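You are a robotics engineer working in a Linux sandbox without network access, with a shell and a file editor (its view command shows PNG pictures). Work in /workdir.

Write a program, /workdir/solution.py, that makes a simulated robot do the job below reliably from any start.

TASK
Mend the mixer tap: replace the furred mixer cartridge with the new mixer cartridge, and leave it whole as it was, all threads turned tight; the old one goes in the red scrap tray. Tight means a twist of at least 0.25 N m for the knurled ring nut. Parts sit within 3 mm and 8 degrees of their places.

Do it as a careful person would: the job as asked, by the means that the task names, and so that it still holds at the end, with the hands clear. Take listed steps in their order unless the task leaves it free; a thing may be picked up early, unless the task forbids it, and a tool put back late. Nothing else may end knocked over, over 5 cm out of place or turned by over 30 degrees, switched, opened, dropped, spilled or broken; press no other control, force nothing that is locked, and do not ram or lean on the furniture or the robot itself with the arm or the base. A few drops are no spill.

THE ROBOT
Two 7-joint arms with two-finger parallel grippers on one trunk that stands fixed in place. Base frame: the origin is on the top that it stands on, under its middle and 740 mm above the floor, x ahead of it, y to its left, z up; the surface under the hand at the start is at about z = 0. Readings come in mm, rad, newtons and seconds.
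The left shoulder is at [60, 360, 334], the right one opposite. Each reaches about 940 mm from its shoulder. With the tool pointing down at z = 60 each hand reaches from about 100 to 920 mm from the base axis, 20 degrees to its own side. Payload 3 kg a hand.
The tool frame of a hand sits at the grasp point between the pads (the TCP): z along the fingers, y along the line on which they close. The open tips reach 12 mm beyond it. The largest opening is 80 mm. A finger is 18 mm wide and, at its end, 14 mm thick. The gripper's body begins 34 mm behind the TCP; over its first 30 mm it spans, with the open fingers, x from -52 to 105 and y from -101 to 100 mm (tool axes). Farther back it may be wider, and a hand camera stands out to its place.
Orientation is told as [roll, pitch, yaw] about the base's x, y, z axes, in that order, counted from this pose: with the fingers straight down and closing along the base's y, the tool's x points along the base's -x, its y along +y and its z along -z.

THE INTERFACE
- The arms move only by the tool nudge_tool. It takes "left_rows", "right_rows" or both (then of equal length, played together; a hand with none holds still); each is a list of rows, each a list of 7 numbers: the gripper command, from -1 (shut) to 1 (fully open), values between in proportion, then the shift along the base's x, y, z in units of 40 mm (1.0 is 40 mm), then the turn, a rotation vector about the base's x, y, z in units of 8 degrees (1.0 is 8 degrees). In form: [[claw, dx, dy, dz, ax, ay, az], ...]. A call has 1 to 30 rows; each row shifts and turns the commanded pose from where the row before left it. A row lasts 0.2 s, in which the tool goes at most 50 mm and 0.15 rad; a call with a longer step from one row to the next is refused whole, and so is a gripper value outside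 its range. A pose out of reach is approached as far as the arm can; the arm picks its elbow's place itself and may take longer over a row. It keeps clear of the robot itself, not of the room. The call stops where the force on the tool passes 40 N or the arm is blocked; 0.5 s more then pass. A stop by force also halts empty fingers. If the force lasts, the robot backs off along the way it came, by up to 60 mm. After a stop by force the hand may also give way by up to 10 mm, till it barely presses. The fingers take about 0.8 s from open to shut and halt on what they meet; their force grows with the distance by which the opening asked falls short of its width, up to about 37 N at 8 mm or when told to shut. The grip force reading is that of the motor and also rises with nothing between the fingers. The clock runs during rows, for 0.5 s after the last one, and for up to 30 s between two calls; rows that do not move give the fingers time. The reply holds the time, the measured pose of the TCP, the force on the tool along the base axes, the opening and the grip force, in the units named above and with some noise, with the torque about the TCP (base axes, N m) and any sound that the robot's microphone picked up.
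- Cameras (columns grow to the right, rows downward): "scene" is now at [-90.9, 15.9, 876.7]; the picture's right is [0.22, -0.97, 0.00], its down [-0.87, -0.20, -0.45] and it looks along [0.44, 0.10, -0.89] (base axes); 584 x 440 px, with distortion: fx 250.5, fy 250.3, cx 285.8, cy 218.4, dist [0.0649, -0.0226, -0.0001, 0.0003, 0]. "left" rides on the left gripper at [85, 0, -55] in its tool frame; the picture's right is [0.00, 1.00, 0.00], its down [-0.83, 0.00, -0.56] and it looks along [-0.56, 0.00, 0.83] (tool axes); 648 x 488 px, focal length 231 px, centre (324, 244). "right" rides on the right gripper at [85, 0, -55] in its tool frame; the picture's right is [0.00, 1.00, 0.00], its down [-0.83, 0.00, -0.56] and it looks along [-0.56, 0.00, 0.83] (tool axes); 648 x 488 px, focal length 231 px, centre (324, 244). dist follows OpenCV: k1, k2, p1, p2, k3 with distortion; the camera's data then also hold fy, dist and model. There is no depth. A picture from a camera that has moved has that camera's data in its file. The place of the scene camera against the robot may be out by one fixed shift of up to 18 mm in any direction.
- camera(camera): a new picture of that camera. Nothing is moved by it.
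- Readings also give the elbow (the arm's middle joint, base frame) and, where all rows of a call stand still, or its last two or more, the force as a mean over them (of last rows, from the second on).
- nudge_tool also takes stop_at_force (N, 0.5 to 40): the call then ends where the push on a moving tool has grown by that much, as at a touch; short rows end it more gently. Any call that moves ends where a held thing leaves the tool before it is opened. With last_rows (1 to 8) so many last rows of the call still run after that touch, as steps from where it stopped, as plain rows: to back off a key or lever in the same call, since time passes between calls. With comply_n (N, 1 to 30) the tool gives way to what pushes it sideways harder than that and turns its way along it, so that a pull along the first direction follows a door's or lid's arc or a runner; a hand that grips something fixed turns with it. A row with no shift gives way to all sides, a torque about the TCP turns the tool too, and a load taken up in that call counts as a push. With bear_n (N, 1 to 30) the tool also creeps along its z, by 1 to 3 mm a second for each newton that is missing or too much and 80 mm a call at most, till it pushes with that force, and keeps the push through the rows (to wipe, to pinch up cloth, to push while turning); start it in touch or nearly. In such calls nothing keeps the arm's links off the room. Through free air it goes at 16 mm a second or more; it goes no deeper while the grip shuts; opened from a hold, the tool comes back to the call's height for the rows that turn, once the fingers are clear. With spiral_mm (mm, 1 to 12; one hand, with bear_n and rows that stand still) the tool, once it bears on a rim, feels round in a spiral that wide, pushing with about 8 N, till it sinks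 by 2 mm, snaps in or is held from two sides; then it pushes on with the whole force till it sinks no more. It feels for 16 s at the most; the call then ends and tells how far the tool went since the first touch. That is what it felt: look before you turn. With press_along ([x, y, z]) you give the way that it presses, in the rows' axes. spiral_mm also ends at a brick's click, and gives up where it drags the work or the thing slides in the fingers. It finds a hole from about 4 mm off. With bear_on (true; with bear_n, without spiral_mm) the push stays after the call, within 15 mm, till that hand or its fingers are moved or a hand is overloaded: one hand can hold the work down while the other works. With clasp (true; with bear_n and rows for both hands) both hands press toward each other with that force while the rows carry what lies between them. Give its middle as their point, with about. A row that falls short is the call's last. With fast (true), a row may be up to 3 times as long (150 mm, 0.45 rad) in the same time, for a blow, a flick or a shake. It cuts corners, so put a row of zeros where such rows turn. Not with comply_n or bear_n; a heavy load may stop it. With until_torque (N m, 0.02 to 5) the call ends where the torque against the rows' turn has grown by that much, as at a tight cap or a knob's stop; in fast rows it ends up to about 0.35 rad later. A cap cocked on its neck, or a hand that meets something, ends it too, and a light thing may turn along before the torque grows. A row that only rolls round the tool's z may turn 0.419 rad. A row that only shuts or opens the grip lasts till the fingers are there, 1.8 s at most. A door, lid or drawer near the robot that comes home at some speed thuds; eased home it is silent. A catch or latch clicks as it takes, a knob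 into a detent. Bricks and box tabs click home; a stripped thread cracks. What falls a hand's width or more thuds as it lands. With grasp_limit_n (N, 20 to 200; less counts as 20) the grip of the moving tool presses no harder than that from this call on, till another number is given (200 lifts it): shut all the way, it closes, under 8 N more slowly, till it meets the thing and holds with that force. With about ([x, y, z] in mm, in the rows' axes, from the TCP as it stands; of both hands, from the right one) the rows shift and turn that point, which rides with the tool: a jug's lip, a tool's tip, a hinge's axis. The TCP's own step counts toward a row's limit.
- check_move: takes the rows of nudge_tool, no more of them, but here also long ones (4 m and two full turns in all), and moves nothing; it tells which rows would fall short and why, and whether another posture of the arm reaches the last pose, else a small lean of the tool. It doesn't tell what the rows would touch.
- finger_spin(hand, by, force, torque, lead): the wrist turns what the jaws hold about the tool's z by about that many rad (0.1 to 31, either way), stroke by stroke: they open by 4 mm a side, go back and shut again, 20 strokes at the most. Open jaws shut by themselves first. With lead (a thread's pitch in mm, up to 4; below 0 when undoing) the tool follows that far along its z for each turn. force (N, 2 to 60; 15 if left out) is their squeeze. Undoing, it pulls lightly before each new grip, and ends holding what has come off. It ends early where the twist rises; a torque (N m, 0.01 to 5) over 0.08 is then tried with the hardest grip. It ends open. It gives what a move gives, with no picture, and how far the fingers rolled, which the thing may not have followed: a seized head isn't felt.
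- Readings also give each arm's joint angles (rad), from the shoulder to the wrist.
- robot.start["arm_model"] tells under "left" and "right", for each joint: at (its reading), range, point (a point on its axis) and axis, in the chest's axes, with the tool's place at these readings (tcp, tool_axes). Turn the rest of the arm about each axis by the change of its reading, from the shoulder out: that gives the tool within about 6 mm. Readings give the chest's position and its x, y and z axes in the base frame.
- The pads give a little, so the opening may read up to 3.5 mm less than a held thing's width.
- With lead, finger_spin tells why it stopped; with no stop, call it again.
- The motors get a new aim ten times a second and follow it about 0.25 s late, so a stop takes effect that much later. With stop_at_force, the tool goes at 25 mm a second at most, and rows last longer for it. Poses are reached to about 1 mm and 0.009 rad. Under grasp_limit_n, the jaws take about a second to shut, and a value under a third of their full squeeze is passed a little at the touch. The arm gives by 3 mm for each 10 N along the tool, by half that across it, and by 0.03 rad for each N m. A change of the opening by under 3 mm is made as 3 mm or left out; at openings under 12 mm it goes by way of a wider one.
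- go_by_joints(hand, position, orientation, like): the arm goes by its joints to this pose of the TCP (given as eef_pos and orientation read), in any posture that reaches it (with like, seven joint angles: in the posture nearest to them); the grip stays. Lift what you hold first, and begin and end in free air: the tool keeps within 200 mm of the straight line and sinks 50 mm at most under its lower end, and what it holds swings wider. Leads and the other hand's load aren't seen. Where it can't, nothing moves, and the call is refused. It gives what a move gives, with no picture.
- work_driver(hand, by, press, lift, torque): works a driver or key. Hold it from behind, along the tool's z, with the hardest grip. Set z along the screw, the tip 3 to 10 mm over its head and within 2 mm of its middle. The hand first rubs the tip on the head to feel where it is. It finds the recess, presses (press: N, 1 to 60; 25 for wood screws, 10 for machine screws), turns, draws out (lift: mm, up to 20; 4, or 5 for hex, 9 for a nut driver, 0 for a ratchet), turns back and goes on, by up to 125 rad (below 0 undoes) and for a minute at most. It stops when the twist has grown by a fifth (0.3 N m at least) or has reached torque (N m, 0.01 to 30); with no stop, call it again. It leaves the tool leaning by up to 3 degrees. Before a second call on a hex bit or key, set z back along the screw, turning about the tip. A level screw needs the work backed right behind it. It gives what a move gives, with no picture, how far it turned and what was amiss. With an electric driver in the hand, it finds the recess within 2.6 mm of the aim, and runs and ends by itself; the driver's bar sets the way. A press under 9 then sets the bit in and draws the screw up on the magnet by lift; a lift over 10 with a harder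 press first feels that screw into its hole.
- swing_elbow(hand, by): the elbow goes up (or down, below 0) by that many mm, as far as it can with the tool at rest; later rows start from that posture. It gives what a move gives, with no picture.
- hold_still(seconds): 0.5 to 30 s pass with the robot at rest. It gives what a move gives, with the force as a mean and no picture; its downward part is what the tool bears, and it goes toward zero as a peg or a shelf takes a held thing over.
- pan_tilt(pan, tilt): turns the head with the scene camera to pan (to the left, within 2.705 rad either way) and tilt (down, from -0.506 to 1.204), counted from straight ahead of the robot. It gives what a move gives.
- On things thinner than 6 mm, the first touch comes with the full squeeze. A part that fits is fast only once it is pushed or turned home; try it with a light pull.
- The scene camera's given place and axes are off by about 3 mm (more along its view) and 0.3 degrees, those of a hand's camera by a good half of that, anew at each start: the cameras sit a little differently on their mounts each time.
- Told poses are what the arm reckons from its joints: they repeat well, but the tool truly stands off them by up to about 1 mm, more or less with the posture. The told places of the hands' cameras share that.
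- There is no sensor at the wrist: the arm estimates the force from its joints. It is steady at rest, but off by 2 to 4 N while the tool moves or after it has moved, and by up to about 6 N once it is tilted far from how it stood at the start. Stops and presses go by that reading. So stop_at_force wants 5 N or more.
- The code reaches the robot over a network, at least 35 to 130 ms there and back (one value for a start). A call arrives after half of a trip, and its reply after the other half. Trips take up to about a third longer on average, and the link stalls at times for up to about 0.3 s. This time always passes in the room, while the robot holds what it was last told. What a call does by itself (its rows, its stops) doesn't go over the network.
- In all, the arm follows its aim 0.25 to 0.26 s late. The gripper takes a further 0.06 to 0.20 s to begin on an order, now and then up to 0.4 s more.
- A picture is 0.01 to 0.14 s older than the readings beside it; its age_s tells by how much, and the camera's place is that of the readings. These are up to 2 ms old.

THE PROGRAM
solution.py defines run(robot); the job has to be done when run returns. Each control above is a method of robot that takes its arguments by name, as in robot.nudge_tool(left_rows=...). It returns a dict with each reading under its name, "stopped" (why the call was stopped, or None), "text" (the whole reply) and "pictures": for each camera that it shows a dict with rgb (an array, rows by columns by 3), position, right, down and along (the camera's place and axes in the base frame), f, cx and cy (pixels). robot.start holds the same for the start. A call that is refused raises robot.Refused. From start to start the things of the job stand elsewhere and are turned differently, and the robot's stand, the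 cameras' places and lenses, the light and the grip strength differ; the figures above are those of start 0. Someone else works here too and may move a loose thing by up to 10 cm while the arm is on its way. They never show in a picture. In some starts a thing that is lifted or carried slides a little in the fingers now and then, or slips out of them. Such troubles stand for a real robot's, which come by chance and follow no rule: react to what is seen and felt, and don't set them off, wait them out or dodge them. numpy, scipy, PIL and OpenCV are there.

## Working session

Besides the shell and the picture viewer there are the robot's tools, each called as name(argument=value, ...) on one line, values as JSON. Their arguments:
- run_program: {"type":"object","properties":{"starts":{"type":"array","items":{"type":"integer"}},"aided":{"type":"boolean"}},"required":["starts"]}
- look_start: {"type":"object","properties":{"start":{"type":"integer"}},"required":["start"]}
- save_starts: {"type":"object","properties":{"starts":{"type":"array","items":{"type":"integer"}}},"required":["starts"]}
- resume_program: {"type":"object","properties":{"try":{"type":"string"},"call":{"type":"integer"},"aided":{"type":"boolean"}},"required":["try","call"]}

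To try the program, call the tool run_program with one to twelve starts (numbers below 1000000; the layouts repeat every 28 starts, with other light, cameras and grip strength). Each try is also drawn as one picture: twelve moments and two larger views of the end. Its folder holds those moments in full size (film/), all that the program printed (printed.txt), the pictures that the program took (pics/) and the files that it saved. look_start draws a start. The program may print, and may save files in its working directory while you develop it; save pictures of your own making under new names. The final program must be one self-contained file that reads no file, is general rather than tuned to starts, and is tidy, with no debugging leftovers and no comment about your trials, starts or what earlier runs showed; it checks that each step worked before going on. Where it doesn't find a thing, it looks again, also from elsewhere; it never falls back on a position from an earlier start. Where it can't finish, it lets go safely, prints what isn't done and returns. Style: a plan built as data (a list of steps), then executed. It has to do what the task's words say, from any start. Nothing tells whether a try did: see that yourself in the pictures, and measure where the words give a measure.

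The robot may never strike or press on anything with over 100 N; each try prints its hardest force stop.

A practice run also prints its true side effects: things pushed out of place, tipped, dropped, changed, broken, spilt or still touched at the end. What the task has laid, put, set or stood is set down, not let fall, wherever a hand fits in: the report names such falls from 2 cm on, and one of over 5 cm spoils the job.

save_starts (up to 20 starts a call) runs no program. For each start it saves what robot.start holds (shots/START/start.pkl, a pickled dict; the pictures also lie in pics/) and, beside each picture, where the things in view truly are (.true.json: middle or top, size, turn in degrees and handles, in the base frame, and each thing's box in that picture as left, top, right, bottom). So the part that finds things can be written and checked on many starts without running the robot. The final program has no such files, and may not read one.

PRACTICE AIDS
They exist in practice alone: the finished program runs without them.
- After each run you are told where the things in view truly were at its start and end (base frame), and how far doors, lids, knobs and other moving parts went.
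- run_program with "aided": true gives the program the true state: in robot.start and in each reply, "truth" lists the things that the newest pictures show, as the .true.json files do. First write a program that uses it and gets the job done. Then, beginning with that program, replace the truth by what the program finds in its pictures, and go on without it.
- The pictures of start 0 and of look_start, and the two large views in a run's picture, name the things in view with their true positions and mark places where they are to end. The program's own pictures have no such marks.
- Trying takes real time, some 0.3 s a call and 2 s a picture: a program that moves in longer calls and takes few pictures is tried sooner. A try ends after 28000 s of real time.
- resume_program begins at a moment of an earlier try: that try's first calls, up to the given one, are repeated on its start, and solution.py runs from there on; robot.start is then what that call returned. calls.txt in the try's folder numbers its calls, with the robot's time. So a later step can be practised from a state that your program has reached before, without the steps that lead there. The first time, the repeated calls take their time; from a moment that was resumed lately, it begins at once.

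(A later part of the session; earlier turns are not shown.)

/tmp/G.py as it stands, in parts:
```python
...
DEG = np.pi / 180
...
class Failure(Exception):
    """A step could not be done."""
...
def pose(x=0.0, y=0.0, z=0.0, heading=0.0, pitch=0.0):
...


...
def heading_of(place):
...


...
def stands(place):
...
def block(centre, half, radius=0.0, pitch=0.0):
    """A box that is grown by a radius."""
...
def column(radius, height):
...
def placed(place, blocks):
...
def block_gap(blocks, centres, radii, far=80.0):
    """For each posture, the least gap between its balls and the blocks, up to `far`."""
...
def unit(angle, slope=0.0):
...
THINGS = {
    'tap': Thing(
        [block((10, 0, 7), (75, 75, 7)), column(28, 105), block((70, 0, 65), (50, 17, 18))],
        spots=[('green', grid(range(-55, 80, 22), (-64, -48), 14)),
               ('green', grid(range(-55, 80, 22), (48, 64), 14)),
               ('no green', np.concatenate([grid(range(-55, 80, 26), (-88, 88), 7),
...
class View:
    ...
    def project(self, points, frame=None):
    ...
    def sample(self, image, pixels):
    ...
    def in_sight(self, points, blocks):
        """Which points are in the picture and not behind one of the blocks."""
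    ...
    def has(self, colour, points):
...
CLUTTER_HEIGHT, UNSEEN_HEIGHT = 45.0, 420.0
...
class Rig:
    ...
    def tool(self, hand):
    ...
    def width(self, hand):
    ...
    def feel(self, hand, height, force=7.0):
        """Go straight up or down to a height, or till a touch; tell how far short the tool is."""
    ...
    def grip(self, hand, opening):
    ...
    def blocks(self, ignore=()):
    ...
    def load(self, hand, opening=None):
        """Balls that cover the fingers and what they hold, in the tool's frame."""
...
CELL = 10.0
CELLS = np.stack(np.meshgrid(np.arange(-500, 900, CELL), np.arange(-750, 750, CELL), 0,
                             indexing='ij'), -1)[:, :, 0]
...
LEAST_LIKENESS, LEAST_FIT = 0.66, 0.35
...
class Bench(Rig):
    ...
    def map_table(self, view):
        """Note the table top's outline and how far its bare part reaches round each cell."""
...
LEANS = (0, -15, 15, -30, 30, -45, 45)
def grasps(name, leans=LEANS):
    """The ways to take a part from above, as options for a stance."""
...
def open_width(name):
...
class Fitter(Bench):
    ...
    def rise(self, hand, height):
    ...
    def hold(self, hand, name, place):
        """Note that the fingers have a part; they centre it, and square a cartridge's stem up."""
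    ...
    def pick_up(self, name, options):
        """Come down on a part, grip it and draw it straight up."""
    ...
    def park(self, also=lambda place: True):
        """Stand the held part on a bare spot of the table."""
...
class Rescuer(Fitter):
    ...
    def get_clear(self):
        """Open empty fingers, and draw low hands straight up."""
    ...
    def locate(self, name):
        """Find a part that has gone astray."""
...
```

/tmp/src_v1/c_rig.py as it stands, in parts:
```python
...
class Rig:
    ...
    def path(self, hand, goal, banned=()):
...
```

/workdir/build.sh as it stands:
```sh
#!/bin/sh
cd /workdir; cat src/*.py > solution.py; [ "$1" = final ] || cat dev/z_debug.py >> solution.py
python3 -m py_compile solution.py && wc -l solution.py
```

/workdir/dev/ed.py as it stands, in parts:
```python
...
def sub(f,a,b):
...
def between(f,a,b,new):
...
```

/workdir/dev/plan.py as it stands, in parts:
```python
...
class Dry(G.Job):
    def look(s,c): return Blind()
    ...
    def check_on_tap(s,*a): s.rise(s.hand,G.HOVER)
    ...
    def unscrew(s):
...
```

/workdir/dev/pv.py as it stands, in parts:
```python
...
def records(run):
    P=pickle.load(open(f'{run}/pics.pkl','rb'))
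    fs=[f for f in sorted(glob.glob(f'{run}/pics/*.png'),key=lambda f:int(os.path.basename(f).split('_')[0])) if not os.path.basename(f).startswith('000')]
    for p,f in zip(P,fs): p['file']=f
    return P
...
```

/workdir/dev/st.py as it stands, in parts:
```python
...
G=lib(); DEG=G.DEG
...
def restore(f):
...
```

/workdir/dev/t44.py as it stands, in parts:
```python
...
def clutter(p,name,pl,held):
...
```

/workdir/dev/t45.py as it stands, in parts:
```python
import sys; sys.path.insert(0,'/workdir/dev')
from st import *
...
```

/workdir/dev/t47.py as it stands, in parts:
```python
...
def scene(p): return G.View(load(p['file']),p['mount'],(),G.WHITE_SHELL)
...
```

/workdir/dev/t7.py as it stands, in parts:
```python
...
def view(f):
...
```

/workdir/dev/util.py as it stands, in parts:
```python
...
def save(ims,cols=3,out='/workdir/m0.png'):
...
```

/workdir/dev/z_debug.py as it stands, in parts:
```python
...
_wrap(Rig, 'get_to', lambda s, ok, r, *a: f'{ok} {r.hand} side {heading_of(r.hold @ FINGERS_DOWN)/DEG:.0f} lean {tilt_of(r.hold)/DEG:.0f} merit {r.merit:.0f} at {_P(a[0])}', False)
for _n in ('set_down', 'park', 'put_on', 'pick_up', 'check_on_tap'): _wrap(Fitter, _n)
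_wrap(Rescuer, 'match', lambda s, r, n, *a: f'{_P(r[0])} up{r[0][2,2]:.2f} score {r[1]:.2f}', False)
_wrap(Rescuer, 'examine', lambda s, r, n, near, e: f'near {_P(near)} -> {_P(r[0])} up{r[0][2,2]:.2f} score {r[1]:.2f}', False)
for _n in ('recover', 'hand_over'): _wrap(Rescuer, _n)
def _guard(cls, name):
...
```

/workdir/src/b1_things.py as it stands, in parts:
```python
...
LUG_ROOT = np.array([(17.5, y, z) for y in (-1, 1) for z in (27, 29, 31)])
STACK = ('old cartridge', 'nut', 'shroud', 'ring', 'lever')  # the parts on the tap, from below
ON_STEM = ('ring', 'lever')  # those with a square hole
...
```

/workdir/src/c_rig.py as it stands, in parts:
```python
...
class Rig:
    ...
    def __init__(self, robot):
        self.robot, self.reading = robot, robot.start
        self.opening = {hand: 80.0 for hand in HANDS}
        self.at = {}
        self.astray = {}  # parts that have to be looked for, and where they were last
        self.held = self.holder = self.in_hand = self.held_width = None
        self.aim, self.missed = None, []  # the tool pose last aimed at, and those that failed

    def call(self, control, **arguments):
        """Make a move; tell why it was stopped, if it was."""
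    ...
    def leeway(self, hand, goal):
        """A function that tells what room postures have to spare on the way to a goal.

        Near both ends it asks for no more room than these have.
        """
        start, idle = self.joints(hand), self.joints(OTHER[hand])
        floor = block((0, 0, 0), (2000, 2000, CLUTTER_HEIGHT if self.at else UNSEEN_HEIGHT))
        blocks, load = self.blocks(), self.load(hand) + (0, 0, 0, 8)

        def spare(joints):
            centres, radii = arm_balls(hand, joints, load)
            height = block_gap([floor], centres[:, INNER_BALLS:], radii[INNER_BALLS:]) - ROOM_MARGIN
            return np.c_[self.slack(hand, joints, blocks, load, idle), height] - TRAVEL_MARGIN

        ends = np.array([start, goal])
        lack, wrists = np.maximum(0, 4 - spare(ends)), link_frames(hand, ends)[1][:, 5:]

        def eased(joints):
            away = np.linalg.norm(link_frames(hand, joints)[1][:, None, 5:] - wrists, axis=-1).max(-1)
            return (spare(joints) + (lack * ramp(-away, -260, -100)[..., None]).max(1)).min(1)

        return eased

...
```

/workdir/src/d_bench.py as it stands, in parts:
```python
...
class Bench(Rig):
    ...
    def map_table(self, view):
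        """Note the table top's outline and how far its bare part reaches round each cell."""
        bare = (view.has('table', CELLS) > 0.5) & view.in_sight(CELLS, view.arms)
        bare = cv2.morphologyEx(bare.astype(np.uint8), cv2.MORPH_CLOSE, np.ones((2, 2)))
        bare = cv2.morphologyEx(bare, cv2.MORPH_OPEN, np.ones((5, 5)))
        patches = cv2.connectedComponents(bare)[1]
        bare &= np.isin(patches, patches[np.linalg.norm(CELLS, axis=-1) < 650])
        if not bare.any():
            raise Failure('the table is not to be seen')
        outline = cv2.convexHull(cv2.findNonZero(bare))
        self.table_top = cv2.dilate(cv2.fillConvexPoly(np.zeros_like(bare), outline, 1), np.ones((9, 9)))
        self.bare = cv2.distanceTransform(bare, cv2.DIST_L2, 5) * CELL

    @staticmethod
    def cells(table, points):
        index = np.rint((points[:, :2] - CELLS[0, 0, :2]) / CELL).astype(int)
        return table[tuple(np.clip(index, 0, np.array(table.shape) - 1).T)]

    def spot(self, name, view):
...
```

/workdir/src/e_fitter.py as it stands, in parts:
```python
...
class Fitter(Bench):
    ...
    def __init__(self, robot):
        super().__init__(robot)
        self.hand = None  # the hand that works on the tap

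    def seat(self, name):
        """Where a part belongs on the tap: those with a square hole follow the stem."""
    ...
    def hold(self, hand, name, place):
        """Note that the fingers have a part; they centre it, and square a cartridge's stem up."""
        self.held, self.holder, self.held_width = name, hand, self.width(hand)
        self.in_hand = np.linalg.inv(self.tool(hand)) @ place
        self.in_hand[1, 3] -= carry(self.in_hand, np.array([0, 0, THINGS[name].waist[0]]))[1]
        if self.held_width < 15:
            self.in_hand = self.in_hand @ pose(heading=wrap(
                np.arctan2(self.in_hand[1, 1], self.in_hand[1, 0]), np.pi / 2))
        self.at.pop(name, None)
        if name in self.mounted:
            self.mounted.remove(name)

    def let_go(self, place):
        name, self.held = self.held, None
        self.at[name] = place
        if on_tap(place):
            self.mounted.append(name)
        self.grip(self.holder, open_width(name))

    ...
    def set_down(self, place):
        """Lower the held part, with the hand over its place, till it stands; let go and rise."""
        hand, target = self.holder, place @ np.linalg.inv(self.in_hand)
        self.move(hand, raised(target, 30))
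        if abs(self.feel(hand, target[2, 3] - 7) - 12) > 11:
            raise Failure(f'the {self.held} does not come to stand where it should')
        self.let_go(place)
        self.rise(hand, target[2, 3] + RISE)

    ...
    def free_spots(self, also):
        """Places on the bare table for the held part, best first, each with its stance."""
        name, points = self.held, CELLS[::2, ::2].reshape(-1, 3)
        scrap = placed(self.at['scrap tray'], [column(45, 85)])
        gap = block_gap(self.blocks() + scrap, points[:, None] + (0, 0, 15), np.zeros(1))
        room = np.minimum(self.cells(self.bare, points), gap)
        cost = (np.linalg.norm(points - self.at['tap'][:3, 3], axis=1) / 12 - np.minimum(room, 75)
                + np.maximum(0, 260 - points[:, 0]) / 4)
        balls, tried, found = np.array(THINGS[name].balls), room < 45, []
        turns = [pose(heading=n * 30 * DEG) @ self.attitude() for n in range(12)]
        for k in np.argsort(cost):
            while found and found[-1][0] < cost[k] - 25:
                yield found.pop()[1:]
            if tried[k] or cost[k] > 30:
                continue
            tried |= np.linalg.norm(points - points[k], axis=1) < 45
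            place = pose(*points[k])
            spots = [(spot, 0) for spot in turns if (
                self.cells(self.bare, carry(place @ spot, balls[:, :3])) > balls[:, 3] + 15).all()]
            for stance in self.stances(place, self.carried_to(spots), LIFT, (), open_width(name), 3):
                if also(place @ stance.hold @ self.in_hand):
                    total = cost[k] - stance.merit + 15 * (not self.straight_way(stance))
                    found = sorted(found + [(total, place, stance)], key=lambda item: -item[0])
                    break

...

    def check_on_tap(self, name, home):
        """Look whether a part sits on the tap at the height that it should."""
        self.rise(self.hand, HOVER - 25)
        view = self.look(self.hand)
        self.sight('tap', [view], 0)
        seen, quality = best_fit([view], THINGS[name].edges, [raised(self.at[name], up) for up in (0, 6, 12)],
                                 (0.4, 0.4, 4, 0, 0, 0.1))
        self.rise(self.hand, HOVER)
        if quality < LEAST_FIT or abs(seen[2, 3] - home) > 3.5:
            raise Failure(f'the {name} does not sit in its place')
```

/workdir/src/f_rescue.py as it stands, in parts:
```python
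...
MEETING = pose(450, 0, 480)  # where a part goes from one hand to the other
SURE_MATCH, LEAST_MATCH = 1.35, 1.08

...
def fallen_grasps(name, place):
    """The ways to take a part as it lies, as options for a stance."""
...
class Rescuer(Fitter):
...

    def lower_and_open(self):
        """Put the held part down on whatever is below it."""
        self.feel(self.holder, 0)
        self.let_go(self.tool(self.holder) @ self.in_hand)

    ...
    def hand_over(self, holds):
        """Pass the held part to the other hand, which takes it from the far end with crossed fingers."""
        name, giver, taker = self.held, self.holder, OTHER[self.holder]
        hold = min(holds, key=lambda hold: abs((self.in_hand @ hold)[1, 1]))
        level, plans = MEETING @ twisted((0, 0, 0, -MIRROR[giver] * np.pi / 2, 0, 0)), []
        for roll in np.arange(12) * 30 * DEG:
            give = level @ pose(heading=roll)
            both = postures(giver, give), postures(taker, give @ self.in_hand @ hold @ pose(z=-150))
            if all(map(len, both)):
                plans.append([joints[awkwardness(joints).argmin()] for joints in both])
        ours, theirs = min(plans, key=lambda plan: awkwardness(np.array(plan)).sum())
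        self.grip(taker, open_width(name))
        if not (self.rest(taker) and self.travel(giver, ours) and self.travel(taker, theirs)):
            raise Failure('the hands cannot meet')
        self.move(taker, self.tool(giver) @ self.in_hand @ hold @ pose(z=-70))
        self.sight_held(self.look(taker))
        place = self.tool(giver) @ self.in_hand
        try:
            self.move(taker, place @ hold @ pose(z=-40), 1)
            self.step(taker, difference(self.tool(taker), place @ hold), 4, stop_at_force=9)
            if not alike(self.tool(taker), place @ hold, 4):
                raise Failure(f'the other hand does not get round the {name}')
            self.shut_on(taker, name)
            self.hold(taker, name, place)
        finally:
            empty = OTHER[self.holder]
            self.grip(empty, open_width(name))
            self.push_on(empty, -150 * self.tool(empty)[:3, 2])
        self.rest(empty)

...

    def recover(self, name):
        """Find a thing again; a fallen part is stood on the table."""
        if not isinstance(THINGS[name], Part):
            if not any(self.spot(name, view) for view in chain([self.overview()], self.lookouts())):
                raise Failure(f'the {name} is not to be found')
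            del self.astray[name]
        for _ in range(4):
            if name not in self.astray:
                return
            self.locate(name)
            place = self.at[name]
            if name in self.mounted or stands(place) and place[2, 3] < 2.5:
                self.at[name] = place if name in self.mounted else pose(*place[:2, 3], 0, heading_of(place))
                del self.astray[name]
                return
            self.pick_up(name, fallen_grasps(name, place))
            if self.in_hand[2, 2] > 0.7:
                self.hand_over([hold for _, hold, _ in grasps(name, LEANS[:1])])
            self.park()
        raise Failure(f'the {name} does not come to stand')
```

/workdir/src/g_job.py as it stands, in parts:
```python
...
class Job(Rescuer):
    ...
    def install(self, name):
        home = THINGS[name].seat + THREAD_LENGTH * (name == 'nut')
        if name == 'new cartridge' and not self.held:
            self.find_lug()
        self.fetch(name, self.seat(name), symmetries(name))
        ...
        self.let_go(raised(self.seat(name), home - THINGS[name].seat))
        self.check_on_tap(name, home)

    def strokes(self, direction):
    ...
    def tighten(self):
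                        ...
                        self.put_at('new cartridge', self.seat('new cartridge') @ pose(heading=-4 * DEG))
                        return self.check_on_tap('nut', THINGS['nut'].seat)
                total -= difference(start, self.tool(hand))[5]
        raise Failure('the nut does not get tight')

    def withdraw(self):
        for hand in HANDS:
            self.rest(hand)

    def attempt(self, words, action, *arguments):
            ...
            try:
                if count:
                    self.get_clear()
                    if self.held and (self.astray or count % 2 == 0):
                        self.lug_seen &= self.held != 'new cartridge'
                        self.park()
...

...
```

```bash
cd /workdir; cp -r src /tmp/src_v4; cat dev/ed.py; cat > /tmp/e1.py <<'E'
import sys; sys.path.insert(0,'/workdir/dev')
from ed import *
# room beyond the table
sub('c', """        self.aim, self.missed = None, []  # the tool pose last aimed at, and those that failed
""", """        self.aim, self.missed = None, []  # the tool pose last aimed at, and those that failed
        self.clutter = [block((0, 0, 0), (2000, 2000, UNSEEN_HEIGHT))]  # hands travel above this
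""")
sub('c', """        floor = block((0, 0, 0), (2000, 2000, CLUTTER_HEIGHT if self.at else UNSEEN_HEIGHT))
""", "")
sub('c', "block_gap([floor], centres", "block_gap(self.clutter, centres")
sub('d', """        self.bare = cv2.distanceTransform(bare, cv2.DIST_L2, 5) * CELL
""", """        self.bare = cv2.distanceTransform(bare, cv2.DIST_L2, 5) * CELL
        middle, size, angle = cv2.minAreaRect(CELLS[bare > 0, :2].astype(np.float32))
        beyond = [block(unit(k * np.pi / 2) * (size[k % 2] / 2 + 1050), (1000, 1000, UNSEEN_HEIGHT))
                  for k in range(4)]
        self.clutter = placed(pose(*middle, 0, angle * DEG),
                              [block((0, 0, 0), (2000, 2000, CLUTTER_HEIGHT)), *beyond])
""")
sub('d', '"""Note the table top\'s outline and how far its bare part reaches round each cell."""',
 '"""Note the table\'s outline, beyond which tall things may stand, and where it is bare."""')
# spares tray
sub('e', """        scrap = placed(self.at['scrap tray'], [column(45, 85)])
        gap = block_gap(self.blocks() + scrap,""", """        trays = (placed(self.at['scrap tray'], [column(45, 85)])
                 + placed(self.scene[1]['new cartridge'], [block((0, 0, 0), (0, 0, 15), 90)]))
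        gap = block_gap(self.blocks() + trays,""")
sub('e', """        if abs(self.feel(hand, target[2, 3] - 7) - 12) > 11:
""", """        early = self.feel(hand, target[2, 3] - 7) - 7
        if not -6 < early < (7 if stands(place) and self.held not in self.astray else 16):
""")
sub('f', "SURE_MATCH, LEAST_MATCH = 1.35, 1.08", "SURE_MATCH, LEAST_MATCH = 1.28, 1.08")
sub('f', "for roll in np.arange(12) * 30 * DEG:", "for roll in np.arange(15, 360, 30) * DEG:")
sub('f', """            if name in self.mounted or stands(place) and place[2, 3] < 2.5:
                self.at[name] = place if name in self.mounted else pose(*place[:2, 3], 0, heading_of(place))
                del self.astray[name]
                return
""", """            if stands(place) and place[2, 3] < TRAY_FLOOR + 2.5:
                self.at[name] = pose(*place[:2, 3], TRAY_FLOOR * (place[2, 3] > 2), heading_of(place))
            elif name not in self.mounted:
                self.stand_up(name)
                continue
            del self.astray[name]
""")
sub('f', """            self.pick_up(name, fallen_grasps(name, place))
            if self.in_hand[2, 2] > 0.7:
                self.hand_over([hold for _, hold, _ in grasps(name, LEANS[:1])])
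            self.park()
""", "")
sub('f', """    def recover(self, name):
""", """    def stand_up(self, name):
        self.pick_up(name, fallen_grasps(name, self.at[name]))
        if self.in_hand[2, 2] > 0.7:
            self.hand_over([hold for _, hold, _ in grasps(name, LEANS[:1])])
        self.park()

    def recover(self, name):
""")
E
python3 /tmp/e1.py; sed -n '/def stand_up/,$p' src/f_rescue.py; grep -n "\b4 \* \|, 4, heading" src/*.py
```

```text
import glob
def sub(f,a,b):
    f=glob.glob(f'/workdir/src/{f}*.py')[0] if '/' not in f else f
    s=open(f).read(); assert s.count(a)==1,(f,a,s.count(a)); open(f,'w').write(s.replace(a,b))
def between(f,a,b,new):
    f=glob.glob(f'/workdir/src/{f}*.py')[0] if '/' not in f else f
    s=open(f).read(); assert s.count(a)==1,(f,a,s.count(a)); i=s.index(a); j=s.index(b,i+1) if b else len(s); open(f,'w').write(s[:i]+new+s[j:])
    def stand_up(self, name):
        self.pick_up(name, fallen_grasps(name, self.at[name]))
        if self.in_hand[2, 2] > 0.7:
            self.hand_over([hold for _, hold, _ in grasps(name, LEANS[:1])])
        self.park()

    def recover(self, name):
        """Find a thing again; a fallen part is stood on the table."""
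        if not isinstance(THINGS[name], Part):
            if not any(self.spot(name, view) for view in chain([self.overview()], self.lookouts())):
                raise Failure(f'the {name} is not to be found')
            del self.astray[name]
        for _ in range(4):
            if name not in self.astray:
                return
            self.locate(name)
            place = self.at[name]
            if stands(place) and place[2, 3] < TRAY_FLOOR + 2.5:
                self.at[name] = pose(*place[:2, 3], TRAY_FLOOR * (place[2, 3] > 2), heading_of(place))
            elif name not in self.mounted:
                self.stand_up(name)
                continue
            del self.astray[name]
        raise Failure(f'the {name} does not come to stand')
src/a_geometry.py:244:                 0.4 * radius)
src/d_bench.py:76:        place, score = search([view], thing, pose(200, 0, 4 * isinstance(thing, Part)), 640,
src/g_job.py:5:TRAY_SPOTS = [(pose(x, y, 4, heading), -abs(x)) for heading in np.arange(8) * np.pi / 4
src/g_job.py:151:                        self.put_at('new cartridge', self.seat('new cartridge') @ pose(heading=-4 * DEG))
```

```bash
cd /workdir; cat dev/x.sh dev/x_slip.py dev/st.py; sed -n 48,56p runs/036_start10/calls.txt | cut -c1-150; cat dev/plan.py | head -40
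```

```text
#!/bin/sh
# usage: x.sh script.py : library + logging + a dev run()
cd /workdir; cat src/*.py dev/z_debug.py $1 > solution.py; python3 -m py_compile solution.py
# practice only: open the fingers once per part, part of the way through a carrying move
_rng = None
_done = set()
def _drop(R, name, k):
    global _rng
    j = _S['job']
    if _rng is None: _rng = np.random.default_rng(int(abs(R.start['left_eef_pos'][0] * 10)) + _SEED)
    h = j.holder
    if not j.held or j.held in _done or j.astray or name != 'nudge_tool' or h + '_rows' not in k or len(k) > 1: return None
    rows = k[h + '_rows']
    if len(rows) < 3 or np.linalg.norm(np.array(rows)[:, 1:3].sum(0)) < 2 or _rng.random() > _CHANCE: return None
    _done.add(j.held); cut = _rng.integers(1, len(rows))
    r = R.r.nudge_tool(**{h + '_rows': rows[:cut]}); extra = 0; tilt = None
    if r[h + '_eef_pos'][2] > 150 and apart(pose(*r[h + '_eef_pos']), j.at['tap']) > 110:
        n = int(_rng.integers(3, 9)); a = unit(_rng.uniform(0, 7)); tilt = np.array([[-1, 0, 0, 0, *a]] * n)
        if 'short' in R.r.check_move(**{h + '_rows': tilt.tolist()})['text']: tilt = None
        else: R.r.nudge_tool(**{h + '_rows': tilt.tolist()})
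    R.r.nudge_tool(**{h + '_rows': [[min(1, (j.held_width + 14) / 40 - 1), 0, 0, 0, 0, 0, 0]] * 2})
    R.r.hold_still(seconds=1.0)
    if tilt is not None: R.r.nudge_tool(**{h + '_rows': (tilt * (1, 1, 1, 1, -1, -1, -1)).tolist()})
    r = R.r.nudge_tool(**{h + '_rows': [[-1, 0, 0, 0, 0, 0, 0]]})
    _L(f'#{_S["n"]} INDUCED DROP {j.held} at', r[h + '_eef_pos']); print('induced drop', j.held, r[h + '_eef_pos']); _S['n'] += 3
    return r
_S['drop'] = _drop
_SEED, _CHANCE = 1, 0.5
import sys; sys.path.insert(0,'/workdir/dev')
from util import *
from mock import Mock
import time
G=lib(); DEG=G.DEG
np.set_printoptions(precision=2,suppress=True,linewidth=200)
def restore(f):
    S=pickle.load(open(f,'rb')); m=Mock(G,0); m.check_move=lambda **k:{'text':''}
    for h in G.HANDS: m.q[h]=np.array(S['reading'][h+'_joint angles']); m.w[h]=S['reading'][h+'_grip_width']
    job=G.Job(m); job.__dict__.update(S); job.held_width=0 if job.held else None
    return job
def why(job,hand,q,ignore=(),opening=None):
    load=job.load(hand,opening); C,R=G.arm_balls(hand,q,load); out=[]
    o=G.OTHER[hand]
    for n,B in [('trunk',G.TRUNK),('foot',[G.ARM_FOOT[o]]),('post',[G.ARM_POST[o]])]+[(n,G.placed(p,G.THINGS[n].blocks)) for n,p in job.at.items() if n not in ignore]:
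        g=[G.block_gap(B,C[:,k:k+1],R[k:k+1]).min() for k in range(len(R))]; out.append((min(g),n,np.argmin(g)))
    g=[G.block_gap([G.ARM_FOOT[hand]],C[:,k:k+1],R[k:k+1]).min() for k in range(G.INNER_BALLS,len(R))]; out.append((min(g),'ownfoot',np.argmin(g)+G.INNER_BALLS))
    out.append((G.ball_gap(C[:,G.INNER_BALLS:],R[G.INNER_BALLS:],C[:,:G.SHOULDER_BALLS],R[:G.SHOULDER_BALLS]).min(),'ownshoulder',0))
    out.append((G.ball_gap(C,R,*G.arm_balls(o,job.joints(o))).min()-G.ARM_BERTH,'arm',0))
    return ' '.join(f'{n}{g:.0f}/{k}' for g,n,k in sorted(out)[:4])
48 77.2 s nudge_tool
49 78.3 s nudge_tool
50 79.4 s nudge_tool
51 81.2 s nudge_tool
52 81.2 s camera
53 84.6 s go_by_joints
54 84.6 s check_move
55 84.7 s camera
56 87.5 s go_by_joints
"""Dry run of the planning on the true layouts. usage: plan.py [starts]"""
import sys; sys.path.insert(0,'/workdir/dev')
from st import *
from truth import start_truth
from multiprocessing import Pool
class Blind:
    def has(s,c,p): return np.zeros(len(p))
    def in_sight(s,p,b): return np.ones(len(p),bool)
class Dry(G.Job):
    def look(s,c): return Blind()
    def sight(s,*a): return 0
    def sight_held(s,*a): pass
    def sight_stem(s,*a): pass
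    def check_on_tap(s,*a): s.rise(s.hand,G.HOVER)
    def call(s,control,**k): s.reading=getattr(s.robot,control)(**k)
    def shut_on(s,hand,name): s.opening[hand]=23.8 if 'cart' in name and (np.linalg.inv(s.at[name])@s.aim)[2,3]<60 else G.THINGS[name].width; s.step(hand,np.zeros(3))
    def set_down(s,place):
        t=place@np.linalg.inv(s.in_hand); s.move(s.holder,t); s.let_go(place); s.rise(s.holder,t[2,3]+G.RISE)
        s.note.append(f'@{place[0,3]:.0f},{place[1,3]:.0f}')
    def press(s,*a): pass
    def get_to(s,r,place):
        n=len(s.robot.log); ok=super().get_to(r,place)
        s.note.append(f'{r.hand[0]}{r.merit:.0f}'+(f'L{G.tilt_of(r.hold)/DEG:.0f}' if G.tilt_of(r.hold)>.1 else '')+('' if ok else '!')+('j' if s.held and any(l[0]==r.hand for l in s.robot.log[n:]) else '')); return ok
    def survey(s):
        up=s.rows('left',(0,0,200),25); s.call('nudge_tool',left_rows=up,right_rows=up)
        for h in G.HANDS*2: s.rest(h)
        d=pickle.load(open(f'/workdir/data/scene{s.k}.pkl','rb')); v=G.Bench.look(type('X',(),dict(robot=type('R',(),dict(camera=lambda **k:{'pictures':{'scene':d['pictures']['scene'] if 'pictures' in d else d['pic']}})),joints=s.joints,mounts=s.mounts)),'scene')
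        s.map_table(v); T=start_truth(s.k)
        s.spot('leaflet',v)
        for n in ('tap','scrap tray','new cartridge'): s.at[n]=G.pose(*T[n][:2],4*(n=='new cartridge'),T[n][3])
        s.mounted=list(G.STACK); s.at.update({n:s.at['tap']@G.pose(z=G.THINGS[n].seat) for n in G.STACK})
    def measure_tap(s):
        st,_=s.hover('tap',lambda:s.at['tap'],lambda:s.tap_stances(s.at['tap'],[(h,G.grasp(G.TURNING_HEIGHT,a*DEG),0) for h in G.HANDS for a in range(0,360,20)])); s.hand=st.hand
    def unscrew(s):
        for stroke in s.strokes(1): s.hold(s.hand,'nut',G.raised(s.at['nut'],4.8)); return s.rise(s.hand,G.HOVER)
    def tighten(s):
        for stroke in s.strokes(-1): s.note.append(f'{stroke/DEG:.0f}deg'); s.grip(s.hand,66); return s.rise(s.hand,G.HOVER)
    def find_lug(s):
        if s.lug_seen: return
        seen=np.zeros(4,bool); sides=[G.pose(heading=k*np.pi/2) for k in range(4)]; P=s.at['new cartridge']
```

```bash
cd /workdir; cat > /tmp/e2.py <<'E'
import sys; sys.path.insert(0,'/workdir/dev')
from ed import *
between('f', "        for _ in range(4):\n            if name not in self.astray:", None, """        for _ in range(4):
            if name in self.astray:
                self.locate(name)
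                place = self.at[name]
                if name in self.mounted:
                    del self.astray[name]
                elif stands(place) and place[2, 3] < TRAY_FLOOR + 2.5:
                    self.at[name] = pose(*place[:2, 3], TRAY_FLOOR * (place[2, 3] > 2), heading_of(place))
                    del self.astray[name]
                else:
                    self.stand_up(name)
        if name in self.astray:
            raise Failure(f'the {name} does not come to stand')
""")
sub('b1', "STACK = (", "TRAY_FLOOR = 4.0  # how high a part stands in a tray\nSTACK = (")
sub('d', "pose(200, 0, 4 * isinstance(thing, Part))", "pose(200, 0, TRAY_FLOOR * isinstance(thing, Part))")
sub('g', "pose(x, y, 4, heading)", "pose(x, y, TRAY_FLOOR, heading)")
sub('f', """    def lower_and_open(self):
""", """    def retake(self):
        \"\"\"Shut the fingers that have let go last, in case the part still hangs on one of them.\"\"\"
        name, hand, self.released = self.released, self.holder, None
        if name:
            self.grip(hand, 0)
            if abs(self.width(hand) - self.held_width) < 2.5:
                self.hold(hand, name, self.tool(hand) @ self.in_hand)
                self.astray.pop(name, None)
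            else:
                self.grip(hand, open_width(name))

    def lower_and_open(self):
""")
sub('e', """        self.hand = None  # the hand that works on the tap
""", """        self.hand = None  # the hand that works on the tap
        self.released = None  # the part last let go of, till the next is taken
""")
sub('e', """        self.held, self.holder, self.held_width = name, hand, self.width(hand)
""", """        self.held, self.holder, self.held_width, self.released = name, hand, self.width(hand), None
""")
sub('e', """        name, self.held = self.held, None
        self.at[name] = place
""", """        name, self.held, self.released = self.held, None, self.held
        self.at[name] = place
""")
sub('g', """                    self.get_clear()
                    if self.held and""", """                    self.get_clear()
                    self.retake()
                    if self.held and""")
sub('g', """                        return self.check_on_tap('nut', THINGS['nut'].seat)
""", """                        return self.check_thread()
""")
sub('g', """    def withdraw(self):
""", """    def check_thread(self):
        \"\"\"A nut that is tight above its seat has gone on askew: it comes off for a new start.\"\"\"
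        if not self.sits('nut', THINGS['nut'].seat):
            self.unscrew()
            raise Failure('the nut got tight before it was down')

    def withdraw(self):
""")
sub('e', """    def check_on_tap(self, name, home):""", """    def sits(self, name, home):""")
sub('e', """        if quality < LEAST_FIT or abs(seen[2, 3] - home) > 3.5:
            raise Failure(f'the {name} does not sit in its place')
""", """        return quality > LEAST_FIT and abs(seen[2, 3] - home) < 3.5
""")
sub('g', """        self.check_on_tap(name, home)
""", """        if not self.sits(name, home):
            raise Failure(f'the {name} does not sit in its place')
""")
sub('/workdir/dev/z_debug.py', "'check_on_tap'", "'sits'")
sub('/workdir/dev/z_debug.py', "for _n in ('recover', 'hand_over')", "for _n in ('recover', 'hand_over', 'retake')")
sub('/workdir/dev/plan.py', "def check_on_tap(s,*a): s.rise(s.hand,G.HOVER)", "def sits(s,*a): s.rise(s.hand,G.HOVER); return True")
sub('/workdir/dev/plan.py', "        s.mounted=list(G.STACK);", "        s.scene=v,dict(s.at); s.mounted=list(G.STACK);")
E
python3 /tmp/e2.py; ./build.sh; cat > /tmp/rect.py <<'E'
import sys; sys.path.insert(0,'/workdir/dev')
from st import *
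from pv import records
for r in sorted(glob.glob('/workdir/runs/036*')):
    p=[p for p in records(r) if p['cam']=='scene'][0]
    job=restore('/workdir/runs/036_start3/state1.pkl'); m=job.robot
    for h in G.HANDS: job.reading[h+'_joint angles']=p['q'][h]
    job.mounts['scene']=np.eye(4); job.robot=type('R',(),dict(camera=lambda **k:{'pictures':{'scene':load(p['file'])}}))
    job.map_table(job.look('scene'))
    c=job.clutter; print(r[-8:], c[0][0][:2,3], round(G.heading_of(c[0][0])/DEG), [round(2*(np.linalg.norm(b[0][:2,3]-c[0][0][:2,3])-1050)) for b in c[1:3]])
E
OMP_NUM_THREADS=1 python3 /tmp/rect.py
```

```text
2105 solution.py
_start10 [350. 140.] 90 [1200, 800]
_start12 [364.4   37.35] 89 [1214, 803]
_start16 [350. 145.] 90 [1190, 800]
_start17 [320.  30.] 90 [1220, 800]
6_start2 [370. 135.] 90 [1210, 800]
_start20 [301.43  28.01] 10 [1194, 1331]
_start22 [330. 120.] 90 [1200, 800]
6_start3 [370. 130.] 90 [1220, 800]
6_start4 [ 30. 115.] 45 [1252, 813]
6_start5 [375. 135.] 0 [810, 1210]
6_start6 [425. 130.] 90 [1220, 930]
6_start8 [340. 140.] 0 [800, 1200]
```

```bash
cd /workdir; cat > /tmp/rect2.py <<'E'
import sys; sys.path.insert(0,'/workdir/dev')
from st import *
from pv import records
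ims=[]
for r in sys.argv[1:]:
    p=[p for p in records('/workdir/runs/'+r) if p['cam']=='scene'][0]
    job=restore('/workdir/runs/036_start3/state1.pkl'); m=job.robot
    for h in G.HANDS: job.reading[h+'_joint angles']=p['q'][h]
    d=load(p['file'])
    job.mounts['scene']=np.eye(4); job.robot=type('R',(),dict(camera=lambda **k:{'pictures':{'scene':d}}))
    v=job.look('scene'); job.map_table(v)
    im=v.sample(d['rgb'],v.project(G.CELLS)).copy(); b=im.copy(); b[job.bare>0]=(0,255,0); t=(v.has('table',G.CELLS)*255).astype(np.uint8)
    ims+=[cv2.resize(x[::-1,::-1],None,fx=3,fy=3,interpolation=0) for x in (im,t,b)]
save(ims,3)
E
OMP_NUM_THREADS=1 python3 /tmp/rect2.py 036_start20 036_start6
```

```text
(no output)
```

View /workdir/m0.png

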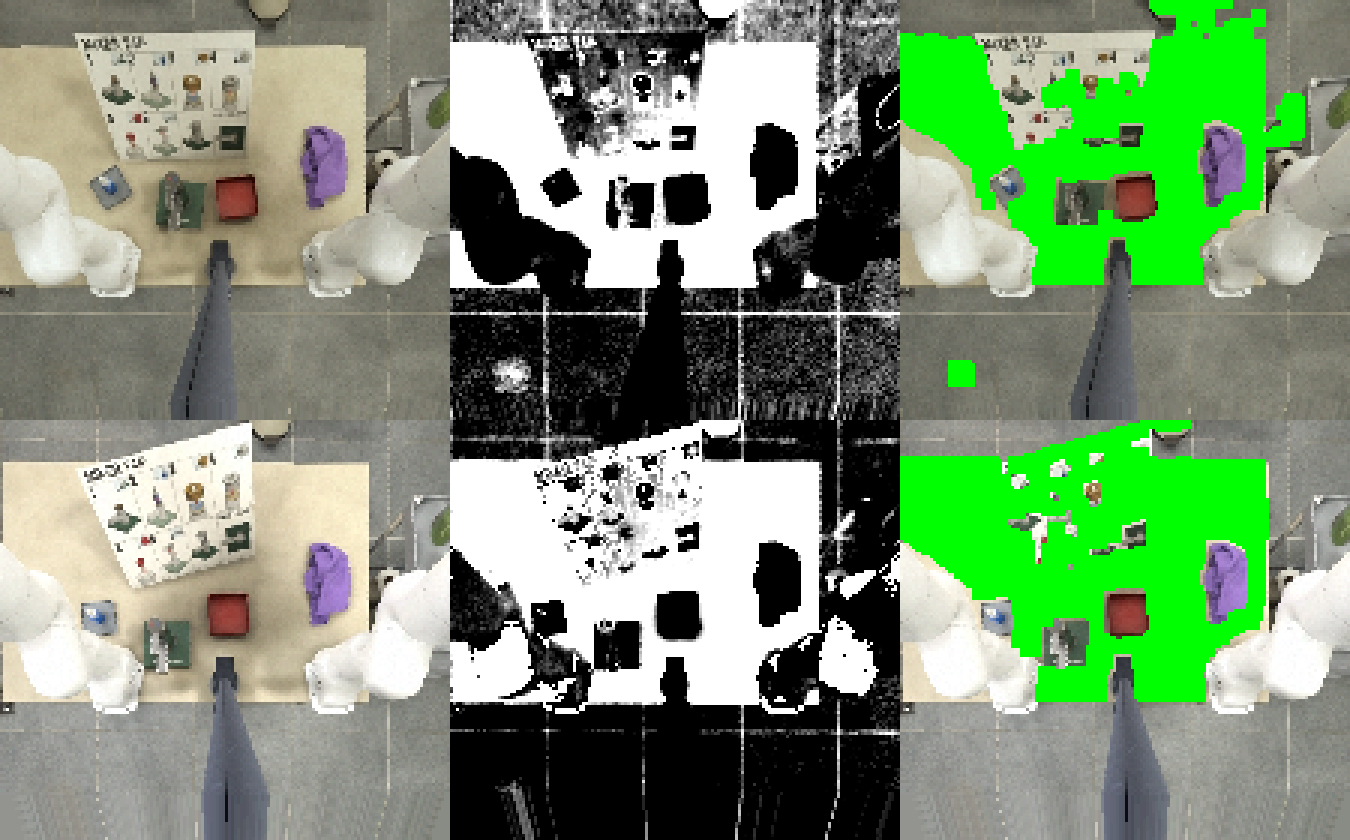

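```bash
cd /workdir; cat > /tmp/e3.py <<'E'
import sys; sys.path.insert(0,'/workdir/dev')
from ed import *
between('d', "        bare = (view.has('table', CELLS) > 0.5)", "        beyond = [", """        bare = (view.has('table', CELLS) > 0.7) & view.in_sight(CELLS, view.arms)
        bare = cv2.morphologyEx(cv2.medianBlur(bare.astype(np.uint8), 3), cv2.MORPH_OPEN, np.ones((5, 5)))
        wide = cv2.morphologyEx(bare, cv2.MORPH_OPEN, np.ones((9, 9)))
        patches = cv2.connectedComponents(bare)[1]
        bare &= np.isin(patches, patches[(wide > 0) & (np.linalg.norm(CELLS, axis=-1) < 650)])
        if not bare.any():
            raise Failure('the table is not to be seen')
        outline = cv2.convexHull(cv2.findNonZero(bare))
        self.table_top = cv2.dilate(cv2.fillConvexPoly(np.zeros_like(bare), outline, 1), np.ones((9, 9)))
        self.bare = cv2.distanceTransform(bare, cv2.DIST_L2, 5) * CELL
        middle, size, angle = cv2.minAreaRect(CELLS[bare & wide > 0, :2].astype(np.float32))
""")
E
python3 /tmp/e3.py; cat > /tmp/rect3.py <<'E'
import sys; sys.path.insert(0,'/workdir/dev')
from st import *
from pv import records
ims=[]; seen=set()
for r in sorted(glob.glob('/workdir/runs/0[2-9]*'),reverse=True):
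    k=r.split('start')[1]
    if k in seen or not os.path.exists(r+'/pics.pkl'): continue
    P=[p for p in records(r) if p['cam']=='scene' and 'file' in p]
    if not P or P[0]['n']>30: continue
    p=P[0]; seen.add(k)
    job=restore('/workdir/runs/036_start3/state1.pkl'); m=job.robot
    for h in G.HANDS: job.reading[h+'_joint angles']=p['q'][h]
    d=load(p['file'])
    job.mounts['scene']=np.eye(4); job.robot=type('R',(),dict(camera=lambda **k:{'pictures':{'scene':d}}))
    v=job.look('scene'); job.map_table(v)
    im=v.sample(d['rgb'],v.project(G.CELLS)).copy(); im[job.bare>0]=(0,200,0)
    g=G.block_gap(job.clutter[1:],G.CELLS.reshape(-1,1,3)+(0,0,100),np.zeros(1)).reshape(im.shape[:2]); im[(g<0)&(g>-12)]=(255,0,0)
    im=np.ascontiguousarray(cv2.resize(im[::-1,::-1],None,fx=1.6,fy=1.6,interpolation=0)); cv2.putText(im,k,(4,16),0,.6,(255,255,0),2); ims.append(im)
save(ims,7); print(len(ims))
E
OMP_NUM_THREADS=1 python3 /tmp/rect3.py
```

```text
26
```

View /workdir/m0.png

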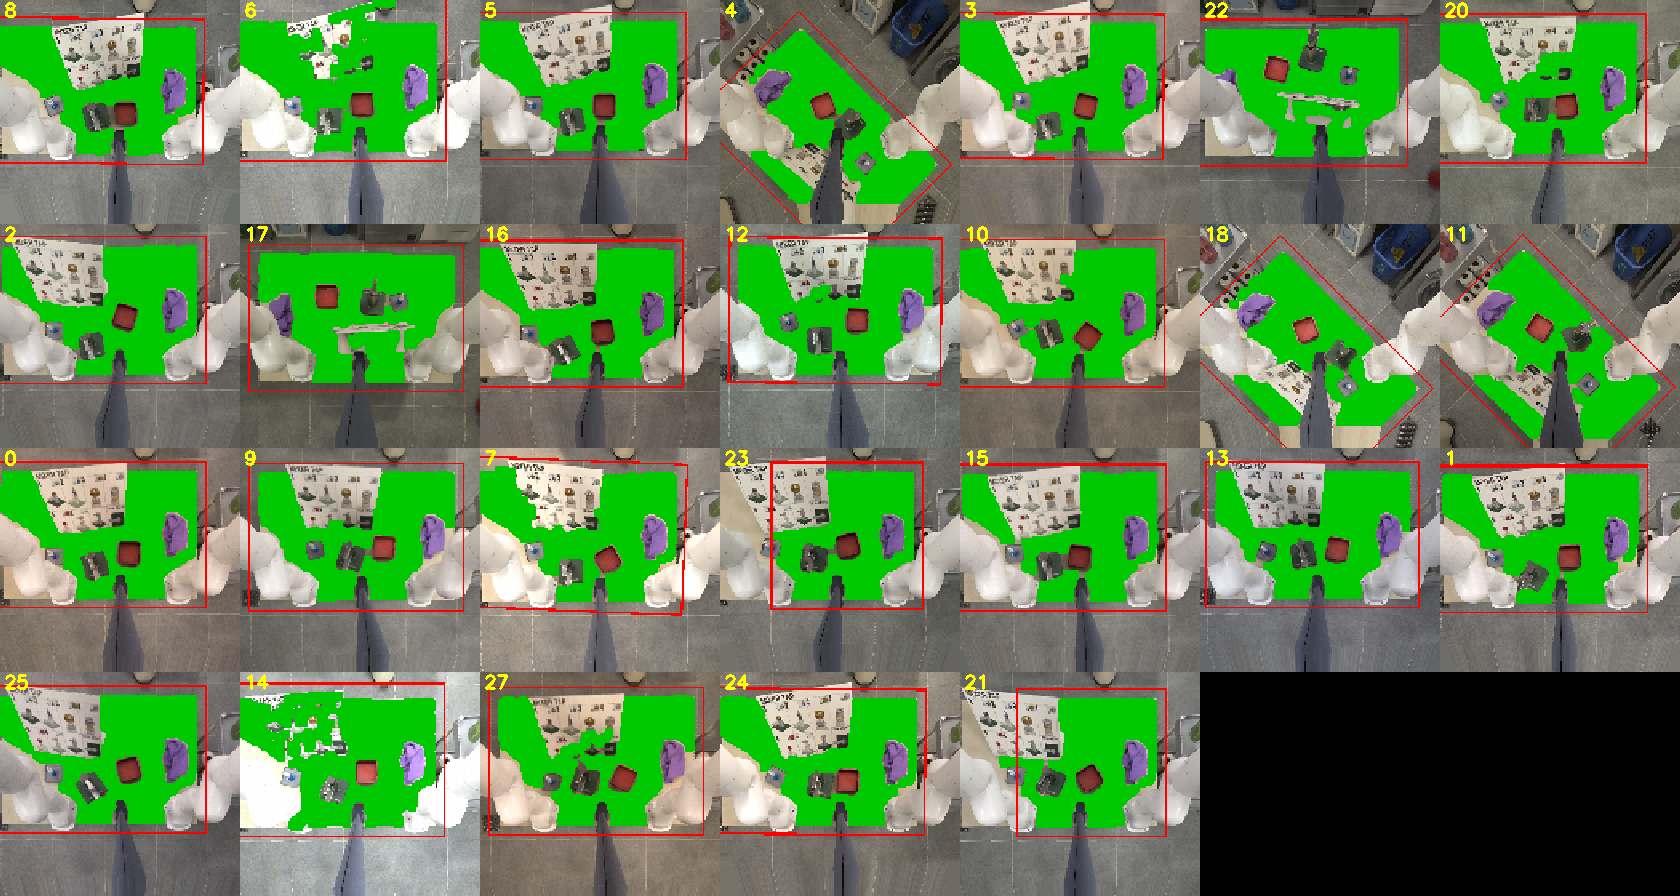

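```bash
cd /workdir; cat > /tmp/e4.py <<'E'
import sys; sys.path.insert(0,'/workdir/dev')
from ed import *
sub('d', """        wide = cv2.morphologyEx(bare, cv2.MORPH_OPEN, np.ones((9, 9)))
        patches = cv2.connectedComponents(bare)[1]
        bare &= np.isin(patches, patches[(wide > 0) & (np.linalg.norm(CELLS, axis=-1) < 650)])
""", """        patches = cv2.connectedComponents(bare)[1]
        bare &= np.isin(patches, patches[np.linalg.norm(CELLS, axis=-1) < 750])
        bare &= np.bincount(patches.ravel())[patches] > 150
""")
sub('d', "CELLS[bare & wide > 0, :2]", "CELLS[bare > 0, :2]")
E
python3 /tmp/e4.py; OMP_NUM_THREADS=1 python3 /tmp/rect3.py
```

```text
26
```

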